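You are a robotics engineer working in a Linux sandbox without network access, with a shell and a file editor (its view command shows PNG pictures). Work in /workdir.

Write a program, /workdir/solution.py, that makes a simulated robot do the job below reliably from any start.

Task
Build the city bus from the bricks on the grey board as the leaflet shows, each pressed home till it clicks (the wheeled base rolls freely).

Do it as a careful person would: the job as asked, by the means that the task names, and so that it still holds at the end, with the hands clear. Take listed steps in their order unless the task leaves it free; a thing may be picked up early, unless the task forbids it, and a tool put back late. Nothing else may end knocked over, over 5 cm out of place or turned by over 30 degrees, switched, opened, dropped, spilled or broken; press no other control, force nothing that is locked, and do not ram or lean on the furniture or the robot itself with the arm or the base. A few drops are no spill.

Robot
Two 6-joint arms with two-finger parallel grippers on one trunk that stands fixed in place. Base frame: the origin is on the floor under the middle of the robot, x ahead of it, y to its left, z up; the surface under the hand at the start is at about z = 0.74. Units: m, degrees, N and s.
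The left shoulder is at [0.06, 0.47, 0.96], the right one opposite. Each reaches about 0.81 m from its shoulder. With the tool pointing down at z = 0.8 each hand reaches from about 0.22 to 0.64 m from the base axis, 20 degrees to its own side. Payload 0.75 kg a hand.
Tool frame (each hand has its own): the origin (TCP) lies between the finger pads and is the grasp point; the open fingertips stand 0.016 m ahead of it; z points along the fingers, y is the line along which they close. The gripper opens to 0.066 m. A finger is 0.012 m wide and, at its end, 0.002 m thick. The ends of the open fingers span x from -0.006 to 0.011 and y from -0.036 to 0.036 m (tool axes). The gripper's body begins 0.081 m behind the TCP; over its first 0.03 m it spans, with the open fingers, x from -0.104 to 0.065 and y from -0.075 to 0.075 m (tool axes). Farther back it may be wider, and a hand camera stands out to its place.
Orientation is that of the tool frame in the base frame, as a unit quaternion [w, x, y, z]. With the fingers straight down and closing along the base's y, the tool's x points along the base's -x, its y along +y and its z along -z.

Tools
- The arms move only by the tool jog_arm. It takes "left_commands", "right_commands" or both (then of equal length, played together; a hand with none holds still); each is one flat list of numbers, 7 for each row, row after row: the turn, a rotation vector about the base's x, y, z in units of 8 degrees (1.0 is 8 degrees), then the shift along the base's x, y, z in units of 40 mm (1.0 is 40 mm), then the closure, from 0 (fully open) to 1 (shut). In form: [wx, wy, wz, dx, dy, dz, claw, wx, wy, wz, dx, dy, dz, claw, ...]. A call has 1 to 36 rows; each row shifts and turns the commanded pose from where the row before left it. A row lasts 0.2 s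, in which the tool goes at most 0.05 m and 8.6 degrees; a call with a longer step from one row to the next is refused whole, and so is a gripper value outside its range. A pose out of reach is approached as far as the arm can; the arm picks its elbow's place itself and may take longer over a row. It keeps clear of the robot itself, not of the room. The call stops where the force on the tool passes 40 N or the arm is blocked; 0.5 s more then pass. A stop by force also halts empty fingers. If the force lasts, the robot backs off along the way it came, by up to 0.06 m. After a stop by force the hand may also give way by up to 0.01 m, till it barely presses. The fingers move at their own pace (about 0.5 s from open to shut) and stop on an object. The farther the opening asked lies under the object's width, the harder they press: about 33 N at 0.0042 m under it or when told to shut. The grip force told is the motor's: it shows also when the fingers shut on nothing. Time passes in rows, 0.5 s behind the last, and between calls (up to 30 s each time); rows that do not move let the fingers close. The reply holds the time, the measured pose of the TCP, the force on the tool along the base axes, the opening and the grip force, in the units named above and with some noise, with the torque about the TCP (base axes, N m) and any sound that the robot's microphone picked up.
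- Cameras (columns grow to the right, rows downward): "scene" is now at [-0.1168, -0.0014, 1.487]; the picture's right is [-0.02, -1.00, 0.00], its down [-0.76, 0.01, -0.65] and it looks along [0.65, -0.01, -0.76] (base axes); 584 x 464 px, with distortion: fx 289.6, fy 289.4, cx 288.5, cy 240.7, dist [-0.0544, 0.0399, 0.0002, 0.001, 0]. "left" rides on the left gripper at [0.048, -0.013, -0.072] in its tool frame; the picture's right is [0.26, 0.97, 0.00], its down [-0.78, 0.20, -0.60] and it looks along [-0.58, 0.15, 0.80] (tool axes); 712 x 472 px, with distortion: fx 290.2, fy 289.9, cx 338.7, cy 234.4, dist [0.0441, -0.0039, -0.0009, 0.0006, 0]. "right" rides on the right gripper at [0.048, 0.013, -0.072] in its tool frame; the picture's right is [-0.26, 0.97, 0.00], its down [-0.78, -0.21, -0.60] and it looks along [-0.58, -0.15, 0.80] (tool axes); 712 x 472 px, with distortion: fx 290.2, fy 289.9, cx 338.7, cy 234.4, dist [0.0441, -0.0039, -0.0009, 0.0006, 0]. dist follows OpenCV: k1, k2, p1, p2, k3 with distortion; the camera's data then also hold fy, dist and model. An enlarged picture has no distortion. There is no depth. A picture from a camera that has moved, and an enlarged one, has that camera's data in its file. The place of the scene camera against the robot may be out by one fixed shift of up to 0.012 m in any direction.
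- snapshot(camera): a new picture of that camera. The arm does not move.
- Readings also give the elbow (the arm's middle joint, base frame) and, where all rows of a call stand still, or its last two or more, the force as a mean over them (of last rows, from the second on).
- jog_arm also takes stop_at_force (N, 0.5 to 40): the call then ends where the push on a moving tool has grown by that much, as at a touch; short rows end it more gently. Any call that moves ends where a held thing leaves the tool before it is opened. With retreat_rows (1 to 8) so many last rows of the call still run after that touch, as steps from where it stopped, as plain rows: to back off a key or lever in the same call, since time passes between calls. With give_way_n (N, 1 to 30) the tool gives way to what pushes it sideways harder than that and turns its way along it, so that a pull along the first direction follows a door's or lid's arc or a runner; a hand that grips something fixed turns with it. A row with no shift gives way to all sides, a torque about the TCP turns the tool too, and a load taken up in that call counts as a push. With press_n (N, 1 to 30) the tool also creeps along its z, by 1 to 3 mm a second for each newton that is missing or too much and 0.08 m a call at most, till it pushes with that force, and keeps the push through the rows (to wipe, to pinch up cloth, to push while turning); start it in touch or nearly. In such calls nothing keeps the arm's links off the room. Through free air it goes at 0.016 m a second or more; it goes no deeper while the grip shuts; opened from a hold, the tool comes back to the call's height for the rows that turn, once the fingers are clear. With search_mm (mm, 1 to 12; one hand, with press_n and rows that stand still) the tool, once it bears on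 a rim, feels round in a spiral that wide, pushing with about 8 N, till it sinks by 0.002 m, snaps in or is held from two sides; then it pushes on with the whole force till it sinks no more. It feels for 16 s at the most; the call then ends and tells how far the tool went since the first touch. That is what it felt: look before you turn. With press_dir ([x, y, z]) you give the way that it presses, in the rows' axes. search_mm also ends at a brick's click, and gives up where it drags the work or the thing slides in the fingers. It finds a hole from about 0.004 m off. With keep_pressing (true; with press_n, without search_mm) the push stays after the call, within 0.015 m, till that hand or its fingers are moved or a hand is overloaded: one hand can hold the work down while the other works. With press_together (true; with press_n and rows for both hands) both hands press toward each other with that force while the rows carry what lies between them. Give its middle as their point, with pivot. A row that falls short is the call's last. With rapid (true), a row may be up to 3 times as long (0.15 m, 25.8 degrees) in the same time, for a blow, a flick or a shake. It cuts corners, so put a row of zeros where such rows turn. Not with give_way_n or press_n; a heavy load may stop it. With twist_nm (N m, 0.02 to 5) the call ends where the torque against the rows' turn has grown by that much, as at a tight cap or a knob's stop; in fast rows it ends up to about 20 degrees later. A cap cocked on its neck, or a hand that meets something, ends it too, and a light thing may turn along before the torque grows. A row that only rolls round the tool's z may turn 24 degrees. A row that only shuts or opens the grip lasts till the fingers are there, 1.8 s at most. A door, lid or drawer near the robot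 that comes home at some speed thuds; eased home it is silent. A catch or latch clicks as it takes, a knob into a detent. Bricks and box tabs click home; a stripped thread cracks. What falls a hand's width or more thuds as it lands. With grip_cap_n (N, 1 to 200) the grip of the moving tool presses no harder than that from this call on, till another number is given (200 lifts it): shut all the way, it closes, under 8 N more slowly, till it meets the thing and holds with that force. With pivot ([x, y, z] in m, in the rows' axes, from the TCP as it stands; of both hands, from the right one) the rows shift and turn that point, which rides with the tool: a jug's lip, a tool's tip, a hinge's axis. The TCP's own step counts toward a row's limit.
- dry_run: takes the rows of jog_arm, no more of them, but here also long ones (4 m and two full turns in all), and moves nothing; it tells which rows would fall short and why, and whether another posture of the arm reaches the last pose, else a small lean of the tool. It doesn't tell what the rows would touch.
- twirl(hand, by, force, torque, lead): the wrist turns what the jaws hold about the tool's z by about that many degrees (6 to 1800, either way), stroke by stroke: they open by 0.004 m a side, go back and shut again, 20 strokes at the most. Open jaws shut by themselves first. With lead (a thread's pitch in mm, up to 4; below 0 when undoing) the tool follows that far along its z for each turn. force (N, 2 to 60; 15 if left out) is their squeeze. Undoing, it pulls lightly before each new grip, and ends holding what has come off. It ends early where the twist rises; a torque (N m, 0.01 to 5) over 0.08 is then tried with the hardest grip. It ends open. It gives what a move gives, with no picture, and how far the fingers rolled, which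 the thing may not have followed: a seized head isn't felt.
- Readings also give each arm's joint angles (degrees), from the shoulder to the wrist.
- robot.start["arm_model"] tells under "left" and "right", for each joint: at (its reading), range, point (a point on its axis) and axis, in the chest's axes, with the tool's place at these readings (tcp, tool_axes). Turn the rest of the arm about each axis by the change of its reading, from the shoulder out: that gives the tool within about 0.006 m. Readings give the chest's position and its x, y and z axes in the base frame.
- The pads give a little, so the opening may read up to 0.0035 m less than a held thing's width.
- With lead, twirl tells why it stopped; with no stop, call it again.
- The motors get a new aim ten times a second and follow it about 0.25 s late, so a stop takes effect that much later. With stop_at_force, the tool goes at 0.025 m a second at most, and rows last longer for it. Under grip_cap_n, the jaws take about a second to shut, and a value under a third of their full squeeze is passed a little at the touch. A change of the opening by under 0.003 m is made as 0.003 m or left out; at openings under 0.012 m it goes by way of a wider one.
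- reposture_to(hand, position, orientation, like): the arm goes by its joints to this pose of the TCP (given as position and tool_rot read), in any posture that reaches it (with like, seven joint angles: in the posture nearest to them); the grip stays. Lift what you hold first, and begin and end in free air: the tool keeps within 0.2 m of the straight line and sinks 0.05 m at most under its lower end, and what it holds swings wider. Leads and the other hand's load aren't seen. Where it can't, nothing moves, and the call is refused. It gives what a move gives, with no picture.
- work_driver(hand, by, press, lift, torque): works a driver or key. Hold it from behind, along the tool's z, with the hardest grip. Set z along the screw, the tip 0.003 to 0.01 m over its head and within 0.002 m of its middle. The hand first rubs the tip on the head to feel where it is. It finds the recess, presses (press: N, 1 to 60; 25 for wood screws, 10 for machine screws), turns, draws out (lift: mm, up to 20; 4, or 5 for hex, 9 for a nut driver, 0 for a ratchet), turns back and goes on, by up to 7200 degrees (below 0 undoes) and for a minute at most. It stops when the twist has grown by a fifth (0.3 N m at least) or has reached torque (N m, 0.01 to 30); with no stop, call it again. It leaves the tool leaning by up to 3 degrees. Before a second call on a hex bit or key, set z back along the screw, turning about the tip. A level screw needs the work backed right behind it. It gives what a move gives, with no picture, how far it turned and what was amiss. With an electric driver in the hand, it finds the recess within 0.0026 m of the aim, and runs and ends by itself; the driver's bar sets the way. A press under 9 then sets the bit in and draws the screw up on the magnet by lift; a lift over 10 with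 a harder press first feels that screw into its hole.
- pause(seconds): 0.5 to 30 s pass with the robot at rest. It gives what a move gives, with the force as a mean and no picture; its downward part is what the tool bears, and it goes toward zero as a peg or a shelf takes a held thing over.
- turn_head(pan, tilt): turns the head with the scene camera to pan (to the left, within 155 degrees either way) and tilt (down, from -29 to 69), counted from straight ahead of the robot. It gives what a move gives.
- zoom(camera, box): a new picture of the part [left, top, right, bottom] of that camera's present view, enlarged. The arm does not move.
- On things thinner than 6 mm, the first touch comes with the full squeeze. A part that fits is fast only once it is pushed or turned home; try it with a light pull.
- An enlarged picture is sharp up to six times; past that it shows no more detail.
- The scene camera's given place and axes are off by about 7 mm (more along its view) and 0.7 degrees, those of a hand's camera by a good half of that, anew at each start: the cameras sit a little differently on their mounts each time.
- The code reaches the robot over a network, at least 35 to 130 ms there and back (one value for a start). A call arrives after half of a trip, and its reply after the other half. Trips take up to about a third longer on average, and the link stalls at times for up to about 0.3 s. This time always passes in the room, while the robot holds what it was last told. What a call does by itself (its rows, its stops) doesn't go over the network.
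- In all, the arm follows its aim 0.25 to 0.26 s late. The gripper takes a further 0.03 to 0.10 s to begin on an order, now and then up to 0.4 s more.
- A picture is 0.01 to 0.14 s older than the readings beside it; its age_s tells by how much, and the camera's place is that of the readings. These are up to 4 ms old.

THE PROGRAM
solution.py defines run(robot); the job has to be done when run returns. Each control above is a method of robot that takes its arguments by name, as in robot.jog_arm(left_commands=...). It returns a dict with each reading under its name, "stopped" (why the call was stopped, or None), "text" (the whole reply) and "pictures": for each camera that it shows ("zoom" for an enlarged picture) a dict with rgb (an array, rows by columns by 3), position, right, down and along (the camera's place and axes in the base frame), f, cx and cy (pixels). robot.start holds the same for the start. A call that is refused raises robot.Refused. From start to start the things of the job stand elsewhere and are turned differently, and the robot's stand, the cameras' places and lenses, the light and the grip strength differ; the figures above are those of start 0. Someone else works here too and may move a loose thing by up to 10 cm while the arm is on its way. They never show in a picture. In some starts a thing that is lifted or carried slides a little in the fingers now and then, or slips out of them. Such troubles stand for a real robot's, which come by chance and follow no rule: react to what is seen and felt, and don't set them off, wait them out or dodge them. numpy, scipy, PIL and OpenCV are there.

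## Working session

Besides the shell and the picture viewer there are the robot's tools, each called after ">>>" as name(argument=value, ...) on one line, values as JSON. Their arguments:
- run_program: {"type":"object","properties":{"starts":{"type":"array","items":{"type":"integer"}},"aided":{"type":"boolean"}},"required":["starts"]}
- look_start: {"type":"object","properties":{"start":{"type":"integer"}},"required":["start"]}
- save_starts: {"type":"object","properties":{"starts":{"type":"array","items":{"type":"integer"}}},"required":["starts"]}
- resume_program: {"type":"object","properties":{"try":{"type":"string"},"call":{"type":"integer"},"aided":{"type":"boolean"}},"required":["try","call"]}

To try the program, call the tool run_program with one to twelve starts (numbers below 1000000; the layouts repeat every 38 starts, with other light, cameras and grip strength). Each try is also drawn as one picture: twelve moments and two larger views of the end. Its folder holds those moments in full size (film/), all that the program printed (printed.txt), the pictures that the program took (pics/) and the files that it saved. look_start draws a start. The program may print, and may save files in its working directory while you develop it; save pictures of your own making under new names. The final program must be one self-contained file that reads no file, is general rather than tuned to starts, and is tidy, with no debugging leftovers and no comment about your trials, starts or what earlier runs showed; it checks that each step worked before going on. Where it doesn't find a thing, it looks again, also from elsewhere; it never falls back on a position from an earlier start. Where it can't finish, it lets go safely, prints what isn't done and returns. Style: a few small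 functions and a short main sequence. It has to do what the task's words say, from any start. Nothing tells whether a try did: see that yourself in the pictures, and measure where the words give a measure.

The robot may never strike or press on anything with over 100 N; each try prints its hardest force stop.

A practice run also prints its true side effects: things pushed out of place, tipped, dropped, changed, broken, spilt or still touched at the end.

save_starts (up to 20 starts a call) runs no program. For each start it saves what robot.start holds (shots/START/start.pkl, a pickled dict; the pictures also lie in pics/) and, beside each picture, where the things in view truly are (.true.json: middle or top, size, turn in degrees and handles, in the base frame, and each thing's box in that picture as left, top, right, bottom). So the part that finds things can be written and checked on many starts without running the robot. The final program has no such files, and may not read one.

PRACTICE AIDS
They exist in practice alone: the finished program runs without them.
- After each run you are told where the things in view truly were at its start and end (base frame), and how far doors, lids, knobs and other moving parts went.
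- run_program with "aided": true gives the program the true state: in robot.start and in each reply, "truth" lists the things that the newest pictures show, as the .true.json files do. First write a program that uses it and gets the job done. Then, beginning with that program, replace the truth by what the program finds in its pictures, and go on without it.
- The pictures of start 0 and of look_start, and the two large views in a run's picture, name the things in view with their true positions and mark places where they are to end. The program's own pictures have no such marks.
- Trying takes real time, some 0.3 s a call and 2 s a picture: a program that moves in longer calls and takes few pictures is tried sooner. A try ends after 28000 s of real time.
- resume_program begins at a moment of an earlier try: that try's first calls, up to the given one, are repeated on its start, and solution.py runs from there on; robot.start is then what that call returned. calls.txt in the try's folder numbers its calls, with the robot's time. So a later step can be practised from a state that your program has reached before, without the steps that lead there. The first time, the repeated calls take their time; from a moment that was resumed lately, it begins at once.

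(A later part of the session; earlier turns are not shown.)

>>> run_program(starts=[32,33,34,35,36,37])

```text
start 32: the program ran to its end; ended at 1286 s after 718 calls; force stops 0; side effects: none; picture: runs/029_start32/film.png
truly, at the start (base frame, m): black wheeled base middle [0.555, -0.373, 0.764], turned 97.0 degrees; blue one-by-eight brick middle [0.367, -0.265, 0.758], turned -90.0 degrees; blue one-by-eight brick middle [0.441, 0.295, 0.758], turned -79.0 degrees; red two-by-four sloped brick middle [0.422, -0.234, 0.758], turned 179.0 degrees; yellow one-by-four window frame middle [0.442, -0.471, 0.761], turned 2.0 degrees; yellow one-by-four window frame middle [0.59, 0.089, 0.767], turned 176.0 degrees; white one-by-four window frame middle [0.529, 0.201, 0.767], turned -20.0 degrees; white one-by-four window frame middle [0.305, 0.291, 0.748], turned -66.0 degrees; red four-by-four building plate middle [0.585, 0.355, 0.748], turned -109.0 degrees; red four-by-four building plate middle [0.436, -0.328, 0.751], turned -87.0 degrees; yellow one-by-two brick middle [0.352, 0.191, 0.758], turned -166.0 degrees; building board middle [0.496, -0.065, 0.743], turned -89.0 degrees; toy wheel middle [0.508, -0.314, 0.76], turned to -0.0 degrees (shut 0.0, open 360.0)
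truly, at the end (base frame, m): black wheeled base middle [0.578, -0.341, 0.764], turned 91.0 degrees; blue one-by-eight brick middle [0.554, -0.357, 0.79], turned -89.0 degrees; blue one-by-eight brick middle [0.602, -0.356, 0.79], turned -89.0 degrees; red two-by-four sloped brick middle [0.577, -0.277, 0.79], turned 91.0 degrees; yellow one-by-four window frame middle [0.554, -0.357, 0.818], turned 91.0 degrees; yellow one-by-four window frame middle [0.602, -0.356, 0.819], turned 91.0 degrees; white one-by-four window frame middle [0.579, -0.413, 0.818], turned -179.0 degrees; white one-by-four window frame middle [0.578, -0.301, 0.818], turned 1.0 degrees; red four-by-four building plate middle [0.578, -0.325, 0.841], turned -89.0 degrees; red four-by-four building plate middle [0.579, -0.389, 0.841], turned -89.0 degrees; yellow one-by-two brick middle [0.578, -0.301, 0.854], turned -179.0 degrees; toy wheel middle [0.539, -0.406, 0.76], turned to -66.7 degrees (shut 0.0, open 360.0); toy wheel middle [0.537, -0.276, 0.76], turned to -35.5 degrees (shut 0.0, open 360.0); toy wheel middle [0.618, -0.275, 0.76], turned to -16.3 degrees (shut 0.0, open 360.0)
truly, parts that move: toy wheel turns from 0 (shut) to 360 (open) degrees: -0 at the start, -0 to -0 on the way, -0 at the end; toy wheel turns from 0 (shut) to 360 (open) degrees: -0 at the start, -0 to 0.5 on the way, 0.5 at the end; toy wheel turns from 0 (shut) to 360 (open) degrees: -0 at the start, -0 to 0.5 on the way, 0.5 at the end; toy wheel turns from 0 (shut) to 360 (open) degrees: -0 at the start, -0 to 0.5 on the way, 0.5 at the end; toy wheel turns from 0 (shut) to 360 (open) degrees: -0 at the start, -0 to 0.5 on the way, 0.5 at the end; toy wheel turns from 0 (shut) to 360 (open) degrees: -1.9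 at the start, -1.9 to -1.9 on the way, -1.9 at the end; toy wheel turns from 0 (shut) to 360 (open) degrees: -2.1 at the start, -2.1 to -2.1 on the way, -2.1 at the end; toy wheel turns from 0 (shut) to 360 (open) degrees: -1.9 at the start, -1.9 to -1.9 on the way, -1.9 at the end
The bus is built, and every piece has clicked home.

start 33: the program ran to its end; ended at 1554 s after 833 calls; force stops 0; side effects: none; picture: runs/029_start33/film.png
truly, at the start (base frame, m): black wheeled base middle [0.561, -0.265, 0.764], turned 89.0 degrees; blue one-by-eight brick middle [0.353, -0.218, 0.758], turned -90.0 degrees; blue one-by-eight brick middle [0.46, 0.308, 0.758], turned 175.0 degrees; red two-by-four sloped brick middle [0.416, -0.171, 0.758], turned 145.0 degrees; yellow one-by-four window frame middle [0.299, -0.355, 0.748], turned -69.0 degrees; yellow one-by-four window frame middle [0.441, 0.15, 0.767], turned 179.0 degrees; white one-by-four window frame middle [0.497, 0.403, 0.761], turned -60.0 degrees; white one-by-four window frame middle [0.343, 0.401, 0.761], turned 125.0 degrees; red four-by-four building plate middle [0.571, 0.197, 0.751], turned 178.0 degrees; red four-by-four building plate middle [0.428, -0.397, 0.751], turned 158.0 degrees; yellow one-by-two brick middle [0.461, 0.185, 0.758], turned -179.0 degrees; building board middle [0.485, -0.02, 0.743], turned -90.0 degrees; toy wheel middle [0.522, -0.199, 0.76], turned to 0.0 degrees (shut 0.0, open 360.0); toy wheel middle [0.519, -0.329, 0.76], turned to 0.0 degrees (shut 0.0, open 360.0); toy wheel middle [0.603, -0.201, 0.76], turned to 0.0 degrees (shut 0.0, open 360.0); toy wheel middle [0.6, -0.331, 0.76], turned to 0.0 degrees (shut 0.0, open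 360.0)
truly, at the end (base frame, m): black wheeled base middle [0.459, -0.239, 0.764], turned 121.0 degrees; blue one-by-eight brick middle [0.447, -0.265, 0.79], turned -59.0 degrees; blue one-by-eight brick middle [0.488, -0.24, 0.79], turned -59.0 degrees; red two-by-four sloped brick middle [0.426, -0.184, 0.79], turned 121.0 degrees; yellow one-by-four window frame middle [0.447, -0.265, 0.819], turned 121.0 degrees; yellow one-by-four window frame middle [0.488, -0.24, 0.818], turned 121.0 degrees; white one-by-four window frame middle [0.496, -0.301, 0.819], turned -149.0 degrees; white one-by-four window frame middle [0.438, -0.205, 0.818], turned -149.0 degrees; red four-by-four building plate middle [0.451, -0.225, 0.841], turned -59.0 degrees; red four-by-four building plate middle [0.484, -0.28, 0.841], turned 31.0 degrees; yellow one-by-two brick middle [0.438, -0.205, 0.854], turned 31.0 degrees; toy wheel middle [0.458, -0.315, 0.76], turned to 5.2 degrees (shut 0.0, open 360.0); toy wheel middle [0.391, -0.204, 0.76], turned to 136.3 degrees (shut 0.0, open 360.0); toy wheel middle [0.459, -0.163, 0.76], turned to 200.1 degrees (shut 0.0, open 360.0)
truly, parts that move: toy wheel turns from 0 (shut) to 360 (open) degrees: 0 at the start, 0 to 1.8 on the way, 1.8 at the end; toy wheel turns from 0 (shut) to 360 (open) degrees: 0 at the start, -1.2 to 0 on the way, -1.2 at the end; toy wheel turns from 0 (shut) to 360 (open) degrees: 0 at the start, 0 to 0 on the way, -0 at the end; toy wheel turns from 0 (shut) to 360 (open) degrees: 0 at the start, 0 to 0 on the way, -0 at the end; toy wheel turns from 0 (shut) to 360 (open) degrees: -0 at the start, -0 to -0 on the way, -0 at the end; toy wheel turns from 0 (shut) to 360 (open) degrees: 2.3 at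 the start, -0.1 to 2.8 on the way, -0.1 at the end; toy wheel turns from 0 (shut) to 360 (open) degrees: 5.3 at the start, 3 to 5.8 on the way, 3 at the end; toy wheel turns from 0 (shut) to 360 (open) degrees: 5.8 at the start, 2.3 to 5.8 on the way, 2.3 at the end
Setback: the red sloped brick is not where it was.
Setback: the right hand came down on something.
Setback: the white window lies loose.
The bus is built, and every piece has clicked home.

start 34: the program ran to its end; ended at 1235 s after 719 calls; force stops 0; side effects: none; picture: runs/029_start34/film.png
truly, at the start (base frame, m): black wheeled base middle [0.574, -0.342, 0.764], turned -118.0 degrees; blue one-by-eight brick middle [0.31, -0.296, 0.755], turned 107.0 degrees; blue one-by-eight brick middle [0.495, 0.166, 0.758], turned -1.0 degrees; red two-by-four sloped brick middle [0.408, -0.238, 0.758], turned 179.0 degrees; yellow one-by-four window frame middle [0.45, -0.484, 0.751], turned -139.0 degrees; yellow one-by-four window frame middle [0.472, 0.084, 0.767], turned -78.0 degrees; white one-by-four window frame middle [0.391, 0.135, 0.767], turned 68.0 degrees; white one-by-four window frame middle [0.597, 0.137, 0.767], turned -127.0 degrees; red four-by-four building plate middle [0.594, 0.275, 0.751], turned -82.0 degrees; red four-by-four building plate middle [0.334, -0.413, 0.751], turned -75.0 degrees; yellow one-by-two brick middle [0.37, 0.342, 0.752], turned 39.0 degrees; building board middle [0.485, -0.07, 0.743], turned -90.0 degrees; toy wheel middle [0.57, -0.266, 0.76], turned to 0.0 degrees (shut 0.0, open 360.0); toy wheel middle [0.508, -0.38, 0.76], turned to 0.0 degrees (shut 0.0, open 360.0)
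truly, at the end (base frame, m): black wheeled base middle [0.531, -0.309, 0.764], turned -75.0 degrees; blue one-by-eight brick middle [0.512, -0.331, 0.79], turned -75.0 degrees; blue one-by-eight brick middle [0.559, -0.319, 0.79], turned -75.0 degrees; red two-by-four sloped brick middle [0.515, -0.247, 0.79], turned 105.0 degrees; yellow one-by-four window frame middle [0.512, -0.331, 0.819], turned -75.0 degrees; yellow one-by-four window frame middle [0.559, -0.319, 0.819], turned -75.0 degrees; white one-by-four window frame middle [0.521, -0.27, 0.819], turned 15.0 degrees; white one-by-four window frame middle [0.55, -0.379, 0.819], turned -165.0 degrees; red four-by-four building plate middle [0.527, -0.294, 0.841], turned -165.0 degrees; red four-by-four building plate middle [0.543, -0.356, 0.841], turned 15.0 degrees; yellow one-by-two brick middle [0.521, -0.27, 0.854], turned 15.0 degrees; toy wheel middle [0.509, -0.382, 0.76], turned to 14.4 degrees (shut 0.0, open 360.0); toy wheel middle [0.476, -0.256, 0.76], turned to 2.3 degrees (shut 0.0, open 360.0); toy wheel middle [0.554, -0.236, 0.76], turned to 2.3 degrees (shut 0.0, open 360.0)
truly, parts that move: toy wheel turns from 0 (shut) to 360 (open) degrees: 0 at the start, -0.5 to 0 on the way, -0.5 at the end; toy wheel turns from 0 (shut) to 360 (open) degrees: 0 at the start, -0.5 to 0 on the way, -0.5 at the end; toy wheel turns from 0 (shut) to 360 (open) degrees: 0 at the start, 0 to 0 on the way, 0 at the end; toy wheel turns from 0 (shut) to 360 (open) degrees: 0 at the start, 0 to 0.5 on the way, 0.5 at the end; toy wheel turns from 0 (shut) to 360 (open) degrees: -1.4 at the start, -1.4 to -1.4 on the way, -1.4 at the end; toy wheel turns from 0 (shut) to 360 (open) degrees: -0.5 at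 the start, -0.5 to -0.5 on the way, -0.5 at the end; toy wheel turns from 0 (shut) to 360 (open) degrees: 1.1 at the start, 1.1 to 1.1 on the way, 1.1 at the end; toy wheel turns from 0 (shut) to 360 (open) degrees: -0.5 at the start, -0.5 to -0.5 on the way, -0.5 at the end
The bus is built, and every piece has clicked home.

start 35: the program ran to its end; ended at 1456 s after 799 calls; force stops 0; side effects: none; picture: runs/029_start35/film.png
truly, at the start (base frame, m): black wheeled base middle [0.531, -0.185, 0.764], turned -89.0 degrees; blue one-by-eight brick middle [0.353, -0.168, 0.758], turned -90.0 degrees; blue one-by-eight brick middle [0.346, 0.279, 0.758], turned -173.0 degrees; red two-by-four sloped brick middle [0.408, -0.138, 0.758], turned 179.0 degrees; yellow one-by-four window frame middle [0.313, -0.367, 0.748], turned 165.0 degrees; yellow one-by-four window frame middle [0.438, 0.204, 0.767], turned -130.0 degrees; white one-by-four window frame middle [0.43, 0.389, 0.767], turned 33.0 degrees; white one-by-four window frame middle [0.556, 0.351, 0.767], turned 67.0 degrees; red four-by-four building plate middle [0.476, 0.307, 0.751], turned 83.0 degrees; red four-by-four building plate middle [0.426, -0.277, 0.751], turned -60.0 degrees; yellow one-by-two brick middle [0.626, 0.248, 0.758], turned 133.0 degrees; toy wheel middle [0.49, -0.12, 0.76], turned to 0.0 degrees (shut 0.0, open 360.0); building board middle [0.485, 0.03, 0.743], turned -90.0 degrees; toy wheel middle [0.57, -0.119, 0.76], turned to 0.0 degrees (shut 0.0, open 360.0); toy wheel middle [0.492, -0.25, 0.76], turned to 0.0 degrees (shut 0.0, open 360.0); toy wheel middle [0.572, -0.249, 0.76], turned to 0.0 degrees (shut 0.0, open 360.0)
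truly, at the end (base frame, m): black wheeled base middle [0.527, -0.246, 0.764], turned -90.0 degrees; blue one-by-eight brick middle [0.503, -0.263, 0.79], turned -90.0 degrees; blue one-by-eight brick middle [0.551, -0.262, 0.79], turned -90.0 degrees; red two-by-four sloped brick middle [0.527, -0.182, 0.79], turned 90.0 degrees; yellow one-by-four window frame middle [0.503, -0.263, 0.819], turned -90.0 degrees; yellow one-by-four window frame middle [0.551, -0.262, 0.818], turned -90.0 degrees; white one-by-four window frame middle [0.527, -0.206, 0.819], turned 0.0 degrees; white one-by-four window frame middle [0.527, -0.318, 0.818], turned -180.0 degrees; red four-by-four building plate middle [0.527, -0.23, 0.841], turned -90.0 degrees; red four-by-four building plate middle [0.527, -0.294, 0.841], turned 90.0 degrees; yellow one-by-two brick middle [0.527, -0.206, 0.854], turned 0.0 degrees; toy wheel middle [0.487, -0.312, 0.76], turned to 78.8 degrees (shut 0.0, open 360.0); toy wheel middle [0.486, -0.182, 0.76], turned to 47.2 degrees (shut 0.0, open 360.0); toy wheel middle [0.567, -0.181, 0.76], turned to 39.7 degrees (shut 0.0, open 360.0)
truly, parts that move: toy wheel turns from 0 (shut) to 360 (open) degrees: 0 at the start, 0 to 0.1 on the way, 0.1 at the end; toy wheel turns from 0 (shut) to 360 (open) degrees: 0 at the start, -0.1 to 0 on the way, -0.1 at the end; toy wheel turns from 0 (shut) to 360 (open) degrees: 0 at the start, 0 to 0 on the way, 0 at the end; toy wheel turns from 0 (shut) to 360 (open) degrees: 0 at the start, 0 to 0 on the way, 0 at the end; toy wheel turns from 0 (shut) to 360 (open) degrees: -0.1 at the start, -0.1 to -0.1 on the way, -0.1 at the end; toy wheel turns from 0 (shut) to 360 (open) degrees: 0.1 at the start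, 0.1 to 0.1 on the way, 0.1 at the end; toy wheel turns from 0 (shut) to 360 (open) degrees: 5.2 at the start, 5.2 to 5.2 on the way, 5.2 at the end; toy wheel turns from 0 (shut) to 360 (open) degrees: 0.1 at the start, 0.1 to 0.1 on the way, 0.1 at the end
Setback: the yellow window is not where it was.
The bus is built, and every piece has clicked home.

start 36: the program ran to its end; ended at 1220 s after 675 calls; force stops 0; side effects: none; picture: runs/029_start36/film.png
truly, at the start (base frame, m): black wheeled base middle [0.374, -0.434, 0.761], turned 178.0 degrees; blue one-by-eight brick middle [0.353, -0.218, 0.758], turned -90.0 degrees; blue one-by-eight brick middle [0.526, 0.232, 0.758], turned 12.0 degrees; red two-by-four sloped brick middle [0.443, -0.174, 0.758], turned 23.0 degrees; yellow one-by-four window frame middle [0.425, -0.344, 0.767], turned -167.0 degrees; yellow one-by-four window frame middle [0.546, 0.12, 0.767], turned -70.0 degrees; white one-by-four window frame middle [0.334, 0.238, 0.767], turned -44.0 degrees; white one-by-four window frame middle [0.413, 0.25, 0.767], turned -47.0 degrees; red four-by-four building plate middle [0.514, 0.329, 0.751], turned 172.0 degrees; red four-by-four building plate middle [0.555, -0.322, 0.751], turned -162.0 degrees; yellow one-by-two brick middle [0.437, 0.381, 0.748], turned -6.0 degrees; building board middle [0.485, -0.02, 0.743], turned -90.0 degrees; toy wheel middle [0.311, -0.391, 0.754], turned to 1.3 degrees (shut 0.0, open 360.0)
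truly, at the end (base frame, m): black wheeled base middle [0.52, -0.266, 0.764], turned -76.0 degrees; blue one-by-eight brick middle [0.501, -0.287, 0.79], turned -76.0 degrees; blue one-by-eight brick middle [0.547, -0.275, 0.79], turned 104.0 degrees; red two-by-four sloped brick middle [0.505, -0.203, 0.79], turned 104.0 degrees; yellow one-by-four window frame middle [0.501, -0.287, 0.819], turned -76.0 degrees; yellow one-by-four window frame middle [0.547, -0.276, 0.819], turned 104.0 degrees; white one-by-four window frame middle [0.511, -0.227, 0.819], turned -166.0 degrees; white one-by-four window frame middle [0.537, -0.336, 0.819], turned -166.0 degrees; red four-by-four building plate middle [0.517, -0.25, 0.841], turned 14.0 degrees; red four-by-four building plate middle [0.532, -0.312, 0.841], turned 14.0 degrees; yellow one-by-two brick middle [0.511, -0.227, 0.854], turned -167.0 degrees; toy wheel middle [0.497, -0.338, 0.76], turned to 64.8 degrees (shut 0.0, open 360.0); toy wheel middle [0.466, -0.212, 0.76], turned to 43.3 degrees (shut 0.0, open 360.0); toy wheel middle [0.544, -0.193, 0.76], turned to 43.6 degrees (shut 0.0, open 360.0)
truly, parts that move: toy wheel turns from 0 (shut) to 360 (open) degrees: 1.3 at the start, 1.3 to 1.3 on the way, 1.3 at the end; toy wheel turns from 0 (shut) to 360 (open) degrees: 0.9 at the start, 0.9 to 1.4 on the way, 1.4 at the end; toy wheel turns from 0 (shut) to 360 (open) degrees: 1.2 at the start, 1.2 to 1.2 on the way, 1.2 at the end; toy wheel turns from 0 (shut) to 360 (open) degrees: 1.3 at the start, 1.3 to 1.3 on the way, 1.3 at the end; toy wheel turns from 0 (shut) to 360 (open) degrees: -12.8 at the start, -12.8 to -12 on the way, -12 at the end; toy wheel turns from 0 (shut) to 360 (open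) degrees: 1.2 at the start, 1.2 to 1.2 on the way, 1.2 at the end; toy wheel turns from 0 (shut) to 360 (open) degrees: -12.1 at the start, -12.1 to -12.1 on the way, -12.1 at the end; toy wheel turns from 0 (shut) to 360 (open) degrees: 1.5 at the start, 1.5 to 1.5 on the way, 1.5 at the end
The bus is built, and every piece has clicked home.

start 37: the program ran to its end; ended at 1567 s after 901 calls; force stops 0; side effects: none; picture: runs/029_start37/film.png
truly, at the start (base frame, m): black wheeled base middle [0.512, -0.131, 0.764], turned -170.0 degrees; blue one-by-eight brick middle [0.442, -0.248, 0.758], turned 13.0 degrees; blue one-by-eight brick middle [0.301, 0.297, 0.758], turned -88.0 degrees; red two-by-four sloped brick middle [0.367, -0.083, 0.758], turned -92.0 degrees; yellow one-by-four window frame middle [0.309, -0.338, 0.761], turned -65.0 degrees; yellow one-by-four window frame middle [0.435, 0.245, 0.767], turned -101.0 degrees; white one-by-four window frame middle [0.357, 0.345, 0.767], turned -31.0 degrees; white one-by-four window frame middle [0.276, 0.434, 0.767], turned -37.0 degrees; red four-by-four building plate middle [0.51, 0.428, 0.751], turned 102.0 degrees; red four-by-four building plate middle [0.371, -0.166, 0.751], turned -87.0 degrees; yellow one-by-two brick middle [0.566, 0.334, 0.758], turned -53.0 degrees; toy wheel middle [0.441, -0.103, 0.76], turned to -0.0 degrees (shut 0.0, open 360.0); toy wheel middle [0.455, -0.182, 0.76], turned to -0.0 degrees (shut 0.0, open 360.0); building board middle [0.433, 0.097, 0.743], turned -90.0 degrees; toy wheel middle [0.569, -0.08, 0.76], turned to -0.0 degrees (shut 0.0, open 360.0); toy wheel middle [0.583, -0.159, 0.76], turned to -0.0 degrees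 (shut 0.0, open 360.0)
truly, at the end (base frame, m): black wheeled base middle [0.498, -0.184, 0.764], turned -87.0 degrees; blue one-by-eight brick middle [0.475, -0.201, 0.79], turned 93.0 degrees; blue one-by-eight brick middle [0.523, -0.199, 0.79], turned -87.0 degrees; red two-by-four sloped brick middle [0.495, -0.12, 0.79], turned 93.0 degrees; yellow one-by-four window frame middle [0.475, -0.201, 0.818], turned 93.0 degrees; yellow one-by-four window frame middle [0.523, -0.199, 0.818], turned -87.0 degrees; white one-by-four window frame middle [0.496, -0.144, 0.818], turned -177.0 degrees; white one-by-four window frame middle [0.501, -0.256, 0.819], turned 3.0 degrees; red four-by-four building plate middle [0.497, -0.168, 0.841], turned -87.0 degrees; red four-by-four building plate middle [0.5, -0.232, 0.841], turned -177.0 degrees; yellow one-by-two brick middle [0.496, -0.144, 0.854], turned -178.0 degrees; toy wheel middle [0.461, -0.251, 0.76], turned to 99.9 degrees (shut 0.0, open 360.0); toy wheel middle [0.455, -0.121, 0.76], turned to 96.0 degrees (shut 0.0, open 360.0)
truly, parts that move: toy wheel turns from 0 (shut) to 360 (open) degrees: -0 at the start, -0 to -0 on the way, -0 at the end; toy wheel turns from 0 (shut) to 360 (open) degrees: -0 at the start, -0 to 0.1 on the way, 0.1 at the end; toy wheel turns from 0 (shut) to 360 (open) degrees: -0 at the start, -0 to -0 on the way, -0 at the end; toy wheel turns from 0 (shut) to 360 (open) degrees: -0 at the start, -0 to 0.1 on the way, 0.1 at the end; toy wheel turns from 0 (shut) to 360 (open) degrees: -0 at the start, -0 to -0 on the way, -0 at the end; toy wheel turns from 0 (shut) to 360 (open) degrees: -0 at the start, -0 to -0 on the way, -0 at the end; toy wheel turns from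 0 (shut) to 360 (open) degrees: -0.1 at the start, -0.1 to -0.1 on the way, -0.1 at the end; toy wheel turns from 0 (shut) to 360 (open) degrees: 0.3 at the start, 0.3 to 0.3 on the way, 0.3 at the end
Setback: the black wheeled base is not where it was.
The bus is built, and every piece has clicked home.
```

```bash
cd /workdir; ls runs/029_start33 runs/029_start33/film; for s in 32 33 34 35 36 37; do echo $s; grep -ci "left the tool\|thud" runs/029_start$s/calls.txt; done; head -5 runs/029_start33/calls.txt
```

```text
runs/029_start33:
calls.txt
film
film.png
pics
printed.txt
solution.py

runs/029_start33/film:
00_0s.png
01_45s.png
02_91s.png
03_154s.png
04_237s.png
05_346s.png
06_487s.png
07_684s.png
08_914s.png
09_1130s.png
10_1328s.png
11_1554s.png
32
0
33
0
34
0
35
0
36
0
37
0
1 1.8 s reposture_to
2 1.8 s zoom
3 3.7 s reposture_to
4 3.8 s zoom
5 5.2 s turn_head
```

View /workdir/runs/029_start33/film.png

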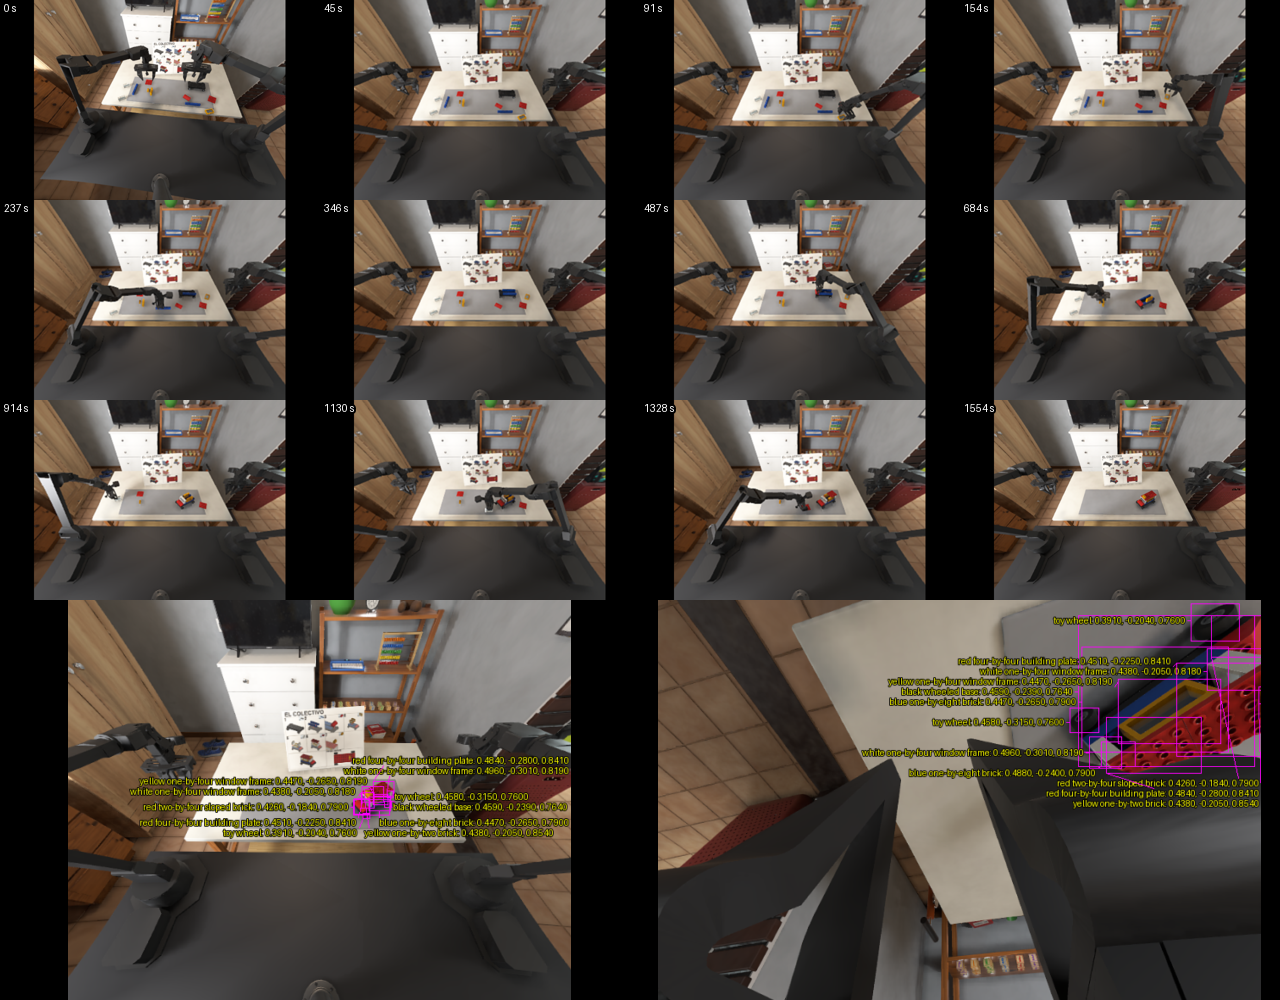

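>>> run_program(starts=[69,58,59,61,63,50])

```text
start 69: the program ran to its end; ended at 1797 s after 985 calls; force stops 0; side effects: none; picture: runs/030_start69/film.png
truly, at the start (base frame, m): black wheeled base middle [0.523, -0.249, 0.764], turned 177.0 degrees; blue one-by-eight brick middle [0.291, -0.258, 0.758], turned 110.0 degrees; blue one-by-eight brick middle [0.573, 0.244, 0.758], turned 165.0 degrees; red two-by-four sloped brick middle [0.358, -0.188, 0.758], turned 179.0 degrees; yellow one-by-four window frame middle [0.249, -0.387, 0.748], turned -111.0 degrees; yellow one-by-four window frame middle [0.387, 0.157, 0.767], turned 80.0 degrees; white one-by-four window frame middle [0.303, 0.397, 0.761], turned -130.0 degrees; white one-by-four window frame middle [0.426, 0.249, 0.767], turned -169.0 degrees; red four-by-four building plate middle [0.489, 0.332, 0.751], turned 130.0 degrees; red four-by-four building plate middle [0.386, -0.341, 0.751], turned -87.0 degrees; yellow one-by-two brick middle [0.302, 0.228, 0.758], turned -22.0 degrees; toy wheel middle [0.46, -0.205, 0.76], turned to 0.0 degrees (shut 0.0, open 360.0); building board middle [0.435, -0.02, 0.743], turned -90.0 degrees; toy wheel middle [0.456, -0.285, 0.76], turned to 0.0 degrees (shut 0.0, open 360.0); toy wheel middle [0.59, -0.213, 0.76], turned to 0.0 degrees (shut 0.0, open 360.0); toy wheel middle [0.586, -0.293, 0.76], turned to 0.0 degrees (shut 0.0, open 360.0)
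truly, at the end (base frame, m): black wheeled base middle [0.49, -0.231, 0.764], turned -75.0 degrees; blue one-by-eight brick middle [0.471, -0.253, 0.79], turned -75.0 degrees; blue one-by-eight brick middle [0.517, -0.24, 0.79], turned 105.0 degrees; red two-by-four sloped brick middle [0.473, -0.169, 0.79], turned 105.0 degrees; yellow one-by-four window frame middle [0.471, -0.253, 0.819], turned 105.0 degrees; yellow one-by-four window frame middle [0.517, -0.24, 0.819], turned 105.0 degrees; white one-by-four window frame middle [0.509, -0.3, 0.819], turned -165.0 degrees; white one-by-four window frame middle [0.48, -0.192, 0.819], turned 15.0 degrees; red four-by-four building plate middle [0.486, -0.215, 0.841], turned -75.0 degrees; red four-by-four building plate middle [0.503, -0.277, 0.841], turned -165.0 degrees; yellow one-by-two brick middle [0.48, -0.192, 0.854], turned -165.0 degrees; toy wheel middle [0.468, -0.304, 0.76], turned to -21.2 degrees (shut 0.0, open 360.0); toy wheel middle [0.434, -0.179, 0.76], turned to -75.3 degrees (shut 0.0, open 360.0); toy wheel middle [0.512, -0.158, 0.76], turned to -8.0 degrees (shut 0.0, open 360.0)
truly, parts that move: toy wheel turns from 0 (shut) to 360 (open) degrees: 0 at the start, 0 to 0 on the way, 0 at the end; toy wheel turns from 0 (shut) to 360 (open) degrees: 0 at the start, 0 to 0 on the way, 0 at the end; toy wheel turns from 0 (shut) to 360 (open) degrees: 0 at the start, 0 to 0 on the way, 0 at the end; toy wheel turns from 0 (shut) to 360 (open) degrees: 0 at the start, -3.2 to 0 on the way, -3.2 at the end; toy wheel turns from 0 (shut) to 360 (open) degrees: 0.1 at the start, 0.1 to 0.1 on the way, 0.1 at the end; toy wheel turns from 0 (shut) to 360 (open) degrees: -3.1 at the start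, -3.1 to -3.1 on the way, -3.1 at the end; toy wheel turns from 0 (shut) to 360 (open) degrees: 0.1 at the start, 0.1 to 0.1 on the way, 0.1 at the end; toy wheel turns from 0 (shut) to 360 (open) degrees: -1.1 at the start, -1.1 to -1.1 on the way, -1.1 at the end
Setback: the yellow window is not where it was.
Setback: a piece has popped loose under the red 4x4 plate.
Setback: the white window lies loose.
The bus is built, and every piece has clicked home.

start 58: the program ran to its end; ended at 1343 s after 706 calls; force stops 0; side effects: none; picture: runs/030_start58/film.png
truly, at the start (base frame, m): black wheeled base middle [0.634, -0.265, 0.764], turned 103.0 degrees; blue one-by-eight brick middle [0.362, -0.231, 0.752], turned 95.0 degrees; blue one-by-eight brick middle [0.47, 0.239, 0.758], turned 21.0 degrees; red two-by-four sloped brick middle [0.458, -0.138, 0.758], turned 179.0 degrees; yellow one-by-four window frame middle [0.523, -0.317, 0.767], turned -90.0 degrees; yellow one-by-four window frame middle [0.625, 0.201, 0.767], turned -173.0 degrees; white one-by-four window frame middle [0.637, 0.271, 0.767], turned 117.0 degrees; white one-by-four window frame middle [0.577, 0.45, 0.761], turned 82.0 degrees; red four-by-four building plate middle [0.524, 0.332, 0.751], turned 51.0 degrees; red four-by-four building plate middle [0.4, -0.359, 0.75], turned 52.0 degrees; yellow one-by-two brick middle [0.398, 0.426, 0.755], turned 100.0 degrees; toy wheel middle [0.58, -0.21, 0.76], turned to -0.0 degrees (shut 0.0, open 360.0); building board middle [0.535, 0.03, 0.743], turned -90.0 degrees; toy wheel middle [0.659, -0.193, 0.76], turned to -0.0 degrees (shut 0.0, open 360.0); toy wheel middle [0.609, -0.337, 0.76], turned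 to -0.0 degrees (shut 0.0, open 360.0)
truly, at the end (base frame, m): black wheeled base middle [0.517, -0.202, 0.764], turned 121.0 degrees; blue one-by-eight brick middle [0.505, -0.228, 0.79], turned -59.0 degrees; blue one-by-eight brick middle [0.546, -0.204, 0.79], turned -59.0 degrees; red two-by-four sloped brick middle [0.484, -0.147, 0.79], turned 121.0 degrees; yellow one-by-four window frame middle [0.505, -0.228, 0.818], turned 121.0 degrees; yellow one-by-four window frame middle [0.546, -0.204, 0.819], turned -59.0 degrees; white one-by-four window frame middle [0.497, -0.168, 0.818], turned 31.0 degrees; white one-by-four window frame middle [0.554, -0.264, 0.818], turned -149.0 degrees; red four-by-four building plate middle [0.509, -0.189, 0.841], turned 121.0 degrees; red four-by-four building plate middle [0.542, -0.243, 0.841], turned -149.0 degrees; yellow one-by-two brick middle [0.497, -0.168, 0.854], turned -149.0 degrees; toy wheel middle [0.516, -0.279, 0.76], turned to 7.8 degrees (shut 0.0, open 360.0); toy wheel middle [0.449, -0.167, 0.76], turned to 28.5 degrees (shut 0.0, open 360.0)
truly, parts that move: toy wheel turns from 0 (shut) to 360 (open) degrees: -0 at the start, -0 to 0.5 on the way, 0.5 at the end; toy wheel turns from 0 (shut) to 360 (open) degrees: -0 at the start, -0.1 to -0 on the way, -0.1 at the end; toy wheel turns from 0 (shut) to 360 (open) degrees: -0 at the start, -0.1 to -0 on the way, -0.1 at the end; toy wheel turns from 0 (shut) to 360 (open) degrees: -0 at the start, -0.1 to -0 on the way, -0.1 at the end; toy wheel turns from 0 (shut) to 360 (open) degrees: -0 at the start, -0.1 to -0 on the way, -0.1 at the end; toy wheel turns from 0 (shut) to 360 (open) degrees: -0 at the start, -0 to -0 on the way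, -0 at the end; toy wheel turns from 0 (shut) to 360 (open) degrees: 0.7 at the start, 0.7 to 0.7 on the way, 0.7 at the end; toy wheel turns from 0 (shut) to 360 (open) degrees: -0.2 at the start, -0.2 to -0.2 on the way, -0.2 at the end
Setback: the red 4x4 plate is not where it was.
The bus is built, and every piece has clicked home.

start 59: the program ran to its end; ended at 1694 s after 940 calls; force stops 0; side effects: none; picture: runs/030_start59/film.png
truly, at the start (base frame, m): black wheeled base middle [0.629, -0.28, 0.764], turned 87.0 degrees; blue one-by-eight brick middle [0.371, -0.284, 0.758], turned 87.0 degrees; blue one-by-eight brick middle [0.39, 0.279, 0.758], turned -113.0 degrees; red two-by-four sloped brick middle [0.589, -0.161, 0.758], turned 92.0 degrees; yellow one-by-four window frame middle [0.533, -0.224, 0.767], turned -34.0 degrees; yellow one-by-four window frame middle [0.504, 0.124, 0.767], turned -175.0 degrees; white one-by-four window frame middle [0.471, 0.289, 0.767], turned 24.0 degrees; white one-by-four window frame middle [0.675, 0.279, 0.767], turned 39.0 degrees; red four-by-four building plate middle [0.484, 0.195, 0.751], turned 137.0 degrees; red four-by-four building plate middle [0.432, -0.36, 0.751], turned -104.0 degrees; yellow one-by-two brick middle [0.569, 0.228, 0.758], turned 161.0 degrees; building board middle [0.523, -0.016, 0.743], turned -93.0 degrees; toy wheel middle [0.593, -0.213, 0.76], turned to -0.0 degrees (shut 0.0, open 360.0); toy wheel middle [0.586, -0.342, 0.76], turned to -0.0 degrees (shut 0.0, open 360.0); toy wheel middle [0.673, -0.217, 0.76], turned to -0.0 degrees (shut 0.0, open 360.0)
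truly, at the end (base frame, m): black wheeled base middle [0.53, -0.264, 0.764], turned -63.0 degrees; blue one-by-eight brick middle [0.544, -0.239, 0.79], turned -63.0 degrees; blue one-by-eight brick middle [0.501, -0.26, 0.79], turned -63.0 degrees; red two-by-four sloped brick middle [0.559, -0.321, 0.79], turned -63.0 degrees; yellow one-by-four window frame middle [0.501, -0.26, 0.819], turned -63.0 degrees; white one-by-four window frame middle [0.548, -0.299, 0.818], turned -153.0 degrees; white one-by-four window frame middle [0.498, -0.199, 0.818], turned 27.0 degrees; red four-by-four building plate middle [0.537, -0.278, 0.841], turned -63.0 degrees; red four-by-four building plate middle [0.508, -0.221, 0.841], turned 27.0 degrees; yellow one-by-two brick middle [0.548, -0.299, 0.854], turned -153.0 degrees; toy wheel middle [0.523, -0.34, 0.76], turned to 17.0 degrees (shut 0.0, open 360.0); toy wheel middle [0.465, -0.224, 0.76], turned to -10.1 degrees (shut 0.0, open 360.0); toy wheel middle [0.537, -0.188, 0.76], turned to 39.3 degrees (shut 0.0, open 360.0)
truly, parts that move: toy wheel turns from 0 (shut) to 360 (open) degrees: -0 at the start, -0 to -0 on the way, -0 at the end; toy wheel turns from 0 (shut) to 360 (open) degrees: -0 at the start, -0 to -0 on the way, -0 at the end; toy wheel turns from 0 (shut) to 360 (open) degrees: -0 at the start, -0 to -0 on the way, -0 at the end; toy wheel turns from 0 (shut) to 360 (open) degrees: -0 at the start, -0 to -0 on the way, -0 at the end; toy wheel turns from 0 (shut) to 360 (open) degrees: 5.1 at the start, 5.1 to 10.4 on the way, 10.3 at the end; toy wheel turns from 0 (shut) to 360 (open) degrees: 4.5 at the start, 4.5 to 4.6 on the way, 4.6 at the end; toy wheel turns from 0 (shut) to 360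 (open) degrees: 5.1 at the start, 5.1 to 5.3 on the way, 5.3 at the end; toy wheel turns from 0 (shut) to 360 (open) degrees: 4.5 at the start, 4.5 to 4.6 on the way, 4.6 at the end
Setback: the red sloped brick is not where it was.
Setback: the right arm was stopped: stopped in row 13 (right hand): the held thing left the tool; the commanded pose is now the measured one.
Setback: the right arm was stopped: stopped in row 8 (right hand): the held thing left the tool; the commanded pose is now the measured one.
The bus is built, and every piece has clicked home.

start 61: the program ran to its end; ended at 1935 s after 1119 calls; force stops 0; side effects: none; picture: runs/030_start61/film.png
truly, at the start (base frame, m): black wheeled base middle [0.578, -0.242, 0.764], turned -91.0 degrees; blue one-by-eight brick middle [0.415, -0.435, 0.755], turned -145.0 degrees; blue one-by-eight brick middle [0.571, 0.199, 0.758], turned 158.0 degrees; red two-by-four sloped brick middle [0.457, -0.193, 0.758], turned 177.0 degrees; yellow one-by-four window frame middle [0.429, -0.334, 0.767], turned -121.0 degrees; yellow one-by-four window frame middle [0.62, 0.134, 0.767], turned -15.0 degrees; white one-by-four window frame middle [0.401, 0.212, 0.767], turned 75.0 degrees; white one-by-four window frame middle [0.465, 0.302, 0.767], turned 54.0 degrees; red four-by-four building plate middle [0.497, 0.405, 0.745], turned 150.0 degrees; red four-by-four building plate middle [0.551, -0.376, 0.751], turned -74.0 degrees; yellow one-by-two brick middle [0.674, 0.217, 0.758], turned -98.0 degrees; toy wheel middle [0.539, -0.177, 0.76], turned to 0.0 degrees (shut 0.0, open 360.0); building board middle [0.537, -0.027, 0.743], turned -91.0 degrees; toy wheel middle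 [0.538, -0.307, 0.76], turned to 0.0 degrees (shut 0.0, open 360.0); toy wheel middle [0.619, -0.178, 0.76], turned to 0.0 degrees (shut 0.0, open 360.0); toy wheel middle [0.618, -0.308, 0.76], turned to 0.0 degrees (shut 0.0, open 360.0)
truly, at the end (base frame, m): black wheeled base middle [0.53, -0.253, 0.764], turned -76.0 degrees; blue one-by-eight brick middle [0.51, -0.275, 0.79], turned -76.0 degrees; blue one-by-eight brick middle [0.557, -0.263, 0.79], turned -76.0 degrees; red two-by-four sloped brick middle [0.514, -0.191, 0.79], turned 104.0 degrees; yellow one-by-four window frame middle [0.51, -0.275, 0.818], turned -76.0 degrees; yellow one-by-four window frame middle [0.557, -0.263, 0.819], turned -76.0 degrees; white one-by-four window frame middle [0.52, -0.214, 0.819], turned 14.0 degrees; white one-by-four window frame middle [0.547, -0.323, 0.818], turned -166.0 degrees; red four-by-four building plate middle [0.526, -0.238, 0.841], turned -166.0 degrees; red four-by-four building plate middle [0.541, -0.3, 0.841], turned -166.0 degrees; yellow one-by-two brick middle [0.52, -0.214, 0.854], turned -166.0 degrees; toy wheel middle [0.507, -0.326, 0.76], turned to -58.9 degrees (shut 0.0, open 360.0); toy wheel middle [0.475, -0.2, 0.76], turned to -47.3 degrees (shut 0.0, open 360.0); toy wheel middle [0.552, -0.18, 0.76], turned to -77.9 degrees (shut 0.0, open 360.0)
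truly, parts that move: toy wheel turns from 0 (shut) to 360 (open) degrees: 0 at the start, 0 to 0.8 on the way, 0.8 at the end; toy wheel turns from 0 (shut) to 360 (open) degrees: 0 at the start, 0 to 0.8 on the way, 0.8 at the end; toy wheel turns from 0 (shut) to 360 (open) degrees: 0 at the start, 0 to 0.1 on the way, 0.1 at the end; toy wheel turns from 0 (shut) to 360 (open) degrees: 0 at the start, 0 to 0.1 on the way, 0.1 at the end; toy wheel turns from 0 (shut) to 360 (open) degrees: -4.5 at the start, -4.5 to -4.5 on the way, -4.5 at the end; toy wheel turns from 0 (shut) to 360 (open) degrees: -3.8 at the start, -3.8 to -3.8 on the way, -3.8 at the end; toy wheel turns from 0 (shut) to 360 (open) degrees: -4.5 at the start, -4.5 to -4.5 on the way, -4.5 at the end; toy wheel turns from 0 (shut) to 360 (open) degrees: -3.8 at the start, -3.8 to -3.8 on the way, -3.8 at the end
Setback: the black wheeled base is not where it was.
The bus is built, and every piece has clicked home.

start 63: the program ran to its end; ended at 1199 s after 645 calls; force stops 0; side effects: none; picture: runs/030_start63/film.png
truly, at the start (base frame, m): black wheeled base middle [0.57, -0.205, 0.764], turned -38.0 degrees; blue one-by-eight brick middle [0.353, -0.168, 0.758], turned -90.0 degrees; blue one-by-eight brick middle [0.501, 0.456, 0.752], turned 7.0 degrees; red two-by-four sloped brick middle [0.408, -0.138, 0.758], turned 179.0 degrees; yellow one-by-four window frame middle [0.399, -0.312, 0.767], turned -164.0 degrees; yellow one-by-four window frame middle [0.448, 0.19, 0.767], turned -135.0 degrees; white one-by-four window frame middle [0.563, 0.263, 0.767], turned -32.0 degrees; white one-by-four window frame middle [0.353, 0.297, 0.767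], turned -108.0 degrees; red four-by-four building plate middle [0.472, 0.325, 0.751], turned 130.0 degrees; red four-by-four building plate middle [0.421, -0.232, 0.751], turned -88.0 degrees; yellow one-by-two brick middle [0.593, 0.344, 0.758], turned 53.0 degrees; toy wheel middle [0.494, -0.196, 0.76], turned to -0.0 degrees (shut 0.0, open 360.0); toy wheel middle [0.544, -0.133, 0.76], turned to 0.0 degrees (shut 0.0, open 360.0); building board middle [0.485, 0.03, 0.743], turned -90.0 degrees; toy wheel middle [0.596, -0.277, 0.76], turned to 0.0 degrees (shut 0.0, open 360.0); toy wheel middle [0.646, -0.214, 0.76], turned to 0.0 degrees (shut 0.0, open 360.0)
truly, at the end (base frame, m): black wheeled base middle [0.547, -0.261, 0.764], turned -89.0 degrees; blue one-by-eight brick middle [0.523, -0.277, 0.79], turned -89.0 degrees; blue one-by-eight brick middle [0.571, -0.277, 0.79], turned -89.0 degrees; red two-by-four sloped brick middle [0.546, -0.197, 0.79], turned 91.0 degrees; yellow one-by-four window frame middle [0.523, -0.277, 0.819], turned -89.0 degrees; yellow one-by-four window frame middle [0.571, -0.277, 0.818], turned -90.0 degrees; white one-by-four window frame middle [0.547, -0.333, 0.819], turned -179.0 degrees; white one-by-four window frame middle [0.546, -0.221, 0.819], turned -180.0 degrees; red four-by-four building plate middle [0.546, -0.245, 0.841], turned -180.0 degrees; red four-by-four building plate middle [0.547, -0.309, 0.841], turned -179.0 degrees; yellow one-by-two brick middle [0.546, -0.221, 0.854], turned 0.0 degrees; toy wheel middle [0.507, -0.327, 0.76], turned to 94.3 degrees (shut 0.0, open 360.0); toy wheel middle [0.506, -0.197, 0.76], turned to 111.0 degrees (shut 0.0, open 360.0); toy wheel middle [0.586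, -0.196, 0.76], turned to 97.2 degrees (shut 0.0, open 360.0)
truly, parts that move: toy wheel turns from 0 (shut) to 360 (open) degrees: -0 at the start, -0 to -0 on the way, -0 at the end; toy wheel turns from 0 (shut) to 360 (open) degrees: 0 at the start, -0.3 to 0 on the way, -0.3 at the end; toy wheel turns from 0 (shut) to 360 (open) degrees: 0 at the start, 0 to 0 on the way, -0 at the end; toy wheel turns from 0 (shut) to 360 (open) degrees: 0 at the start, 0 to 0 on the way, 0 at the end; toy wheel turns from 0 (shut) to 360 (open) degrees: 0.3 at the start, 0.3 to 0.3 on the way, 0.3 at the end; toy wheel turns from 0 (shut) to 360 (open) degrees: 0.5 at the start, 0.5 to 0.5 on the way, 0.5 at the end; toy wheel turns from 0 (shut) to 360 (open) degrees: 0 at the start, 0 to 0 on the way, 0 at the end; toy wheel turns from 0 (shut) to 360 (open) degrees: 0.4 at the start, 0.4 to 0.4 on the way, 0.4 at the end
Setback: the blue 1x8 brick is not where it was.
The bus is built, and every piece has clicked home.

start 50: the program ran to its end; ended at 1132 s after 618 calls; force stops 0; side effects: none; picture: runs/030_start50/film.png
truly, at the start (base frame, m): black wheeled base middle [0.569, -0.316, 0.764], turned -50.0 degrees; blue one-by-eight brick middle [0.35, -0.27, 0.758], turned -92.0 degrees; blue one-by-eight brick middle [0.327, 0.304, 0.748], turned -106.0 degrees; red two-by-four sloped brick middle [0.406, -0.241, 0.758], turned 177.0 degrees; yellow one-by-four window frame middle [0.435, -0.352, 0.767], turned 171.0 degrees; yellow one-by-four window frame middle [0.492, 0.069, 0.767], turned 162.0 degrees; white one-by-four window frame middle [0.372, 0.133, 0.767], turned 177.0 degrees; white one-by-four window frame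 middle [0.479, 0.165, 0.767], turned 143.0 degrees; red four-by-four building plate middle [0.543, 0.291, 0.751], turned 19.0 degrees; red four-by-four building plate middle [0.417, -0.424, 0.751], turned 165.0 degrees; yellow one-by-two brick middle [0.448, 0.268, 0.758], turned 7.0 degrees; building board middle [0.488, -0.076, 0.743], turned -92.0 degrees; toy wheel middle [0.496, -0.291, 0.76], turned to -0.0 degrees (shut 0.0, open 360.0); toy wheel middle [0.558, -0.24, 0.76], turned to 0.0 degrees (shut 0.0, open 360.0); toy wheel middle [0.579, -0.391, 0.76], turned to 0.0 degrees (shut 0.0, open 360.0)
truly, at the end (base frame, m): black wheeled base middle [0.556, -0.348, 0.764], turned -90.0 degrees; blue one-by-eight brick middle [0.532, -0.364, 0.79], turned -90.0 degrees; blue one-by-eight brick middle [0.58, -0.364, 0.79], turned -90.0 degrees; red two-by-four sloped brick middle [0.556, -0.284, 0.79], turned 90.0 degrees; yellow one-by-four window frame middle [0.532, -0.364, 0.818], turned -90.0 degrees; yellow one-by-four window frame middle [0.58, -0.364, 0.818], turned 90.0 degrees; white one-by-four window frame middle [0.556, -0.308, 0.818], turned 0.0 degrees; white one-by-four window frame middle [0.556, -0.42, 0.818], turned 0.0 degrees; red four-by-four building plate middle [0.556, -0.332, 0.841], turned -90.0 degrees; red four-by-four building plate middle [0.556, -0.396, 0.841], turned 90.0 degrees; yellow one-by-two brick middle [0.556, -0.308, 0.854], turned 180.0 degrees; toy wheel middle [0.516, -0.414, 0.76], turned to 28.4 degrees (shut 0.0, open 360.0); toy wheel middle [0.515, -0.283, 0.76], turned to 4.0 degrees (shut 0.0, open 360.0); toy wheel middle [0.596, -0.283, 0.76], turned to -15.0 degrees (shut 0.0, open 360.0)
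truly, parts that move: toy wheel turns from 0 (shut) to 360 (open) degrees: -0 at the start, -0 to 0.2 on the way, 0.2 at the end; toy wheel turns from 0 (shut) to 360 (open) degrees: 0 at the start, -0.2 to 0 on the way, -0.2 at the end; toy wheel turns from 0 (shut) to 360 (open) degrees: 0 at the start, 0 to 0 on the way, 0 at the end; toy wheel turns from 0 (shut) to 360 (open) degrees: 0 at the start, 0 to 0 on the way, 0 at the end; toy wheel turns from 0 (shut) to 360 (open) degrees: 0.4 at the start, 0.4 to 0.4 on the way, 0.4 at the end; toy wheel turns from 0 (shut) to 360 (open) degrees: -0.7 at the start, -0.7 to -0.7 on the way, -0.7 at the end; toy wheel turns from 0 (shut) to 360 (open) degrees: 0.2 at the start, 0.2 to 0.2 on the way, 0.2 at the end; toy wheel turns from 0 (shut) to 360 (open) degrees: -0.2 at the start, -0.2 to -0.2 on the way, -0.2 at the end
The bus is built, and every piece has clicked home.
```

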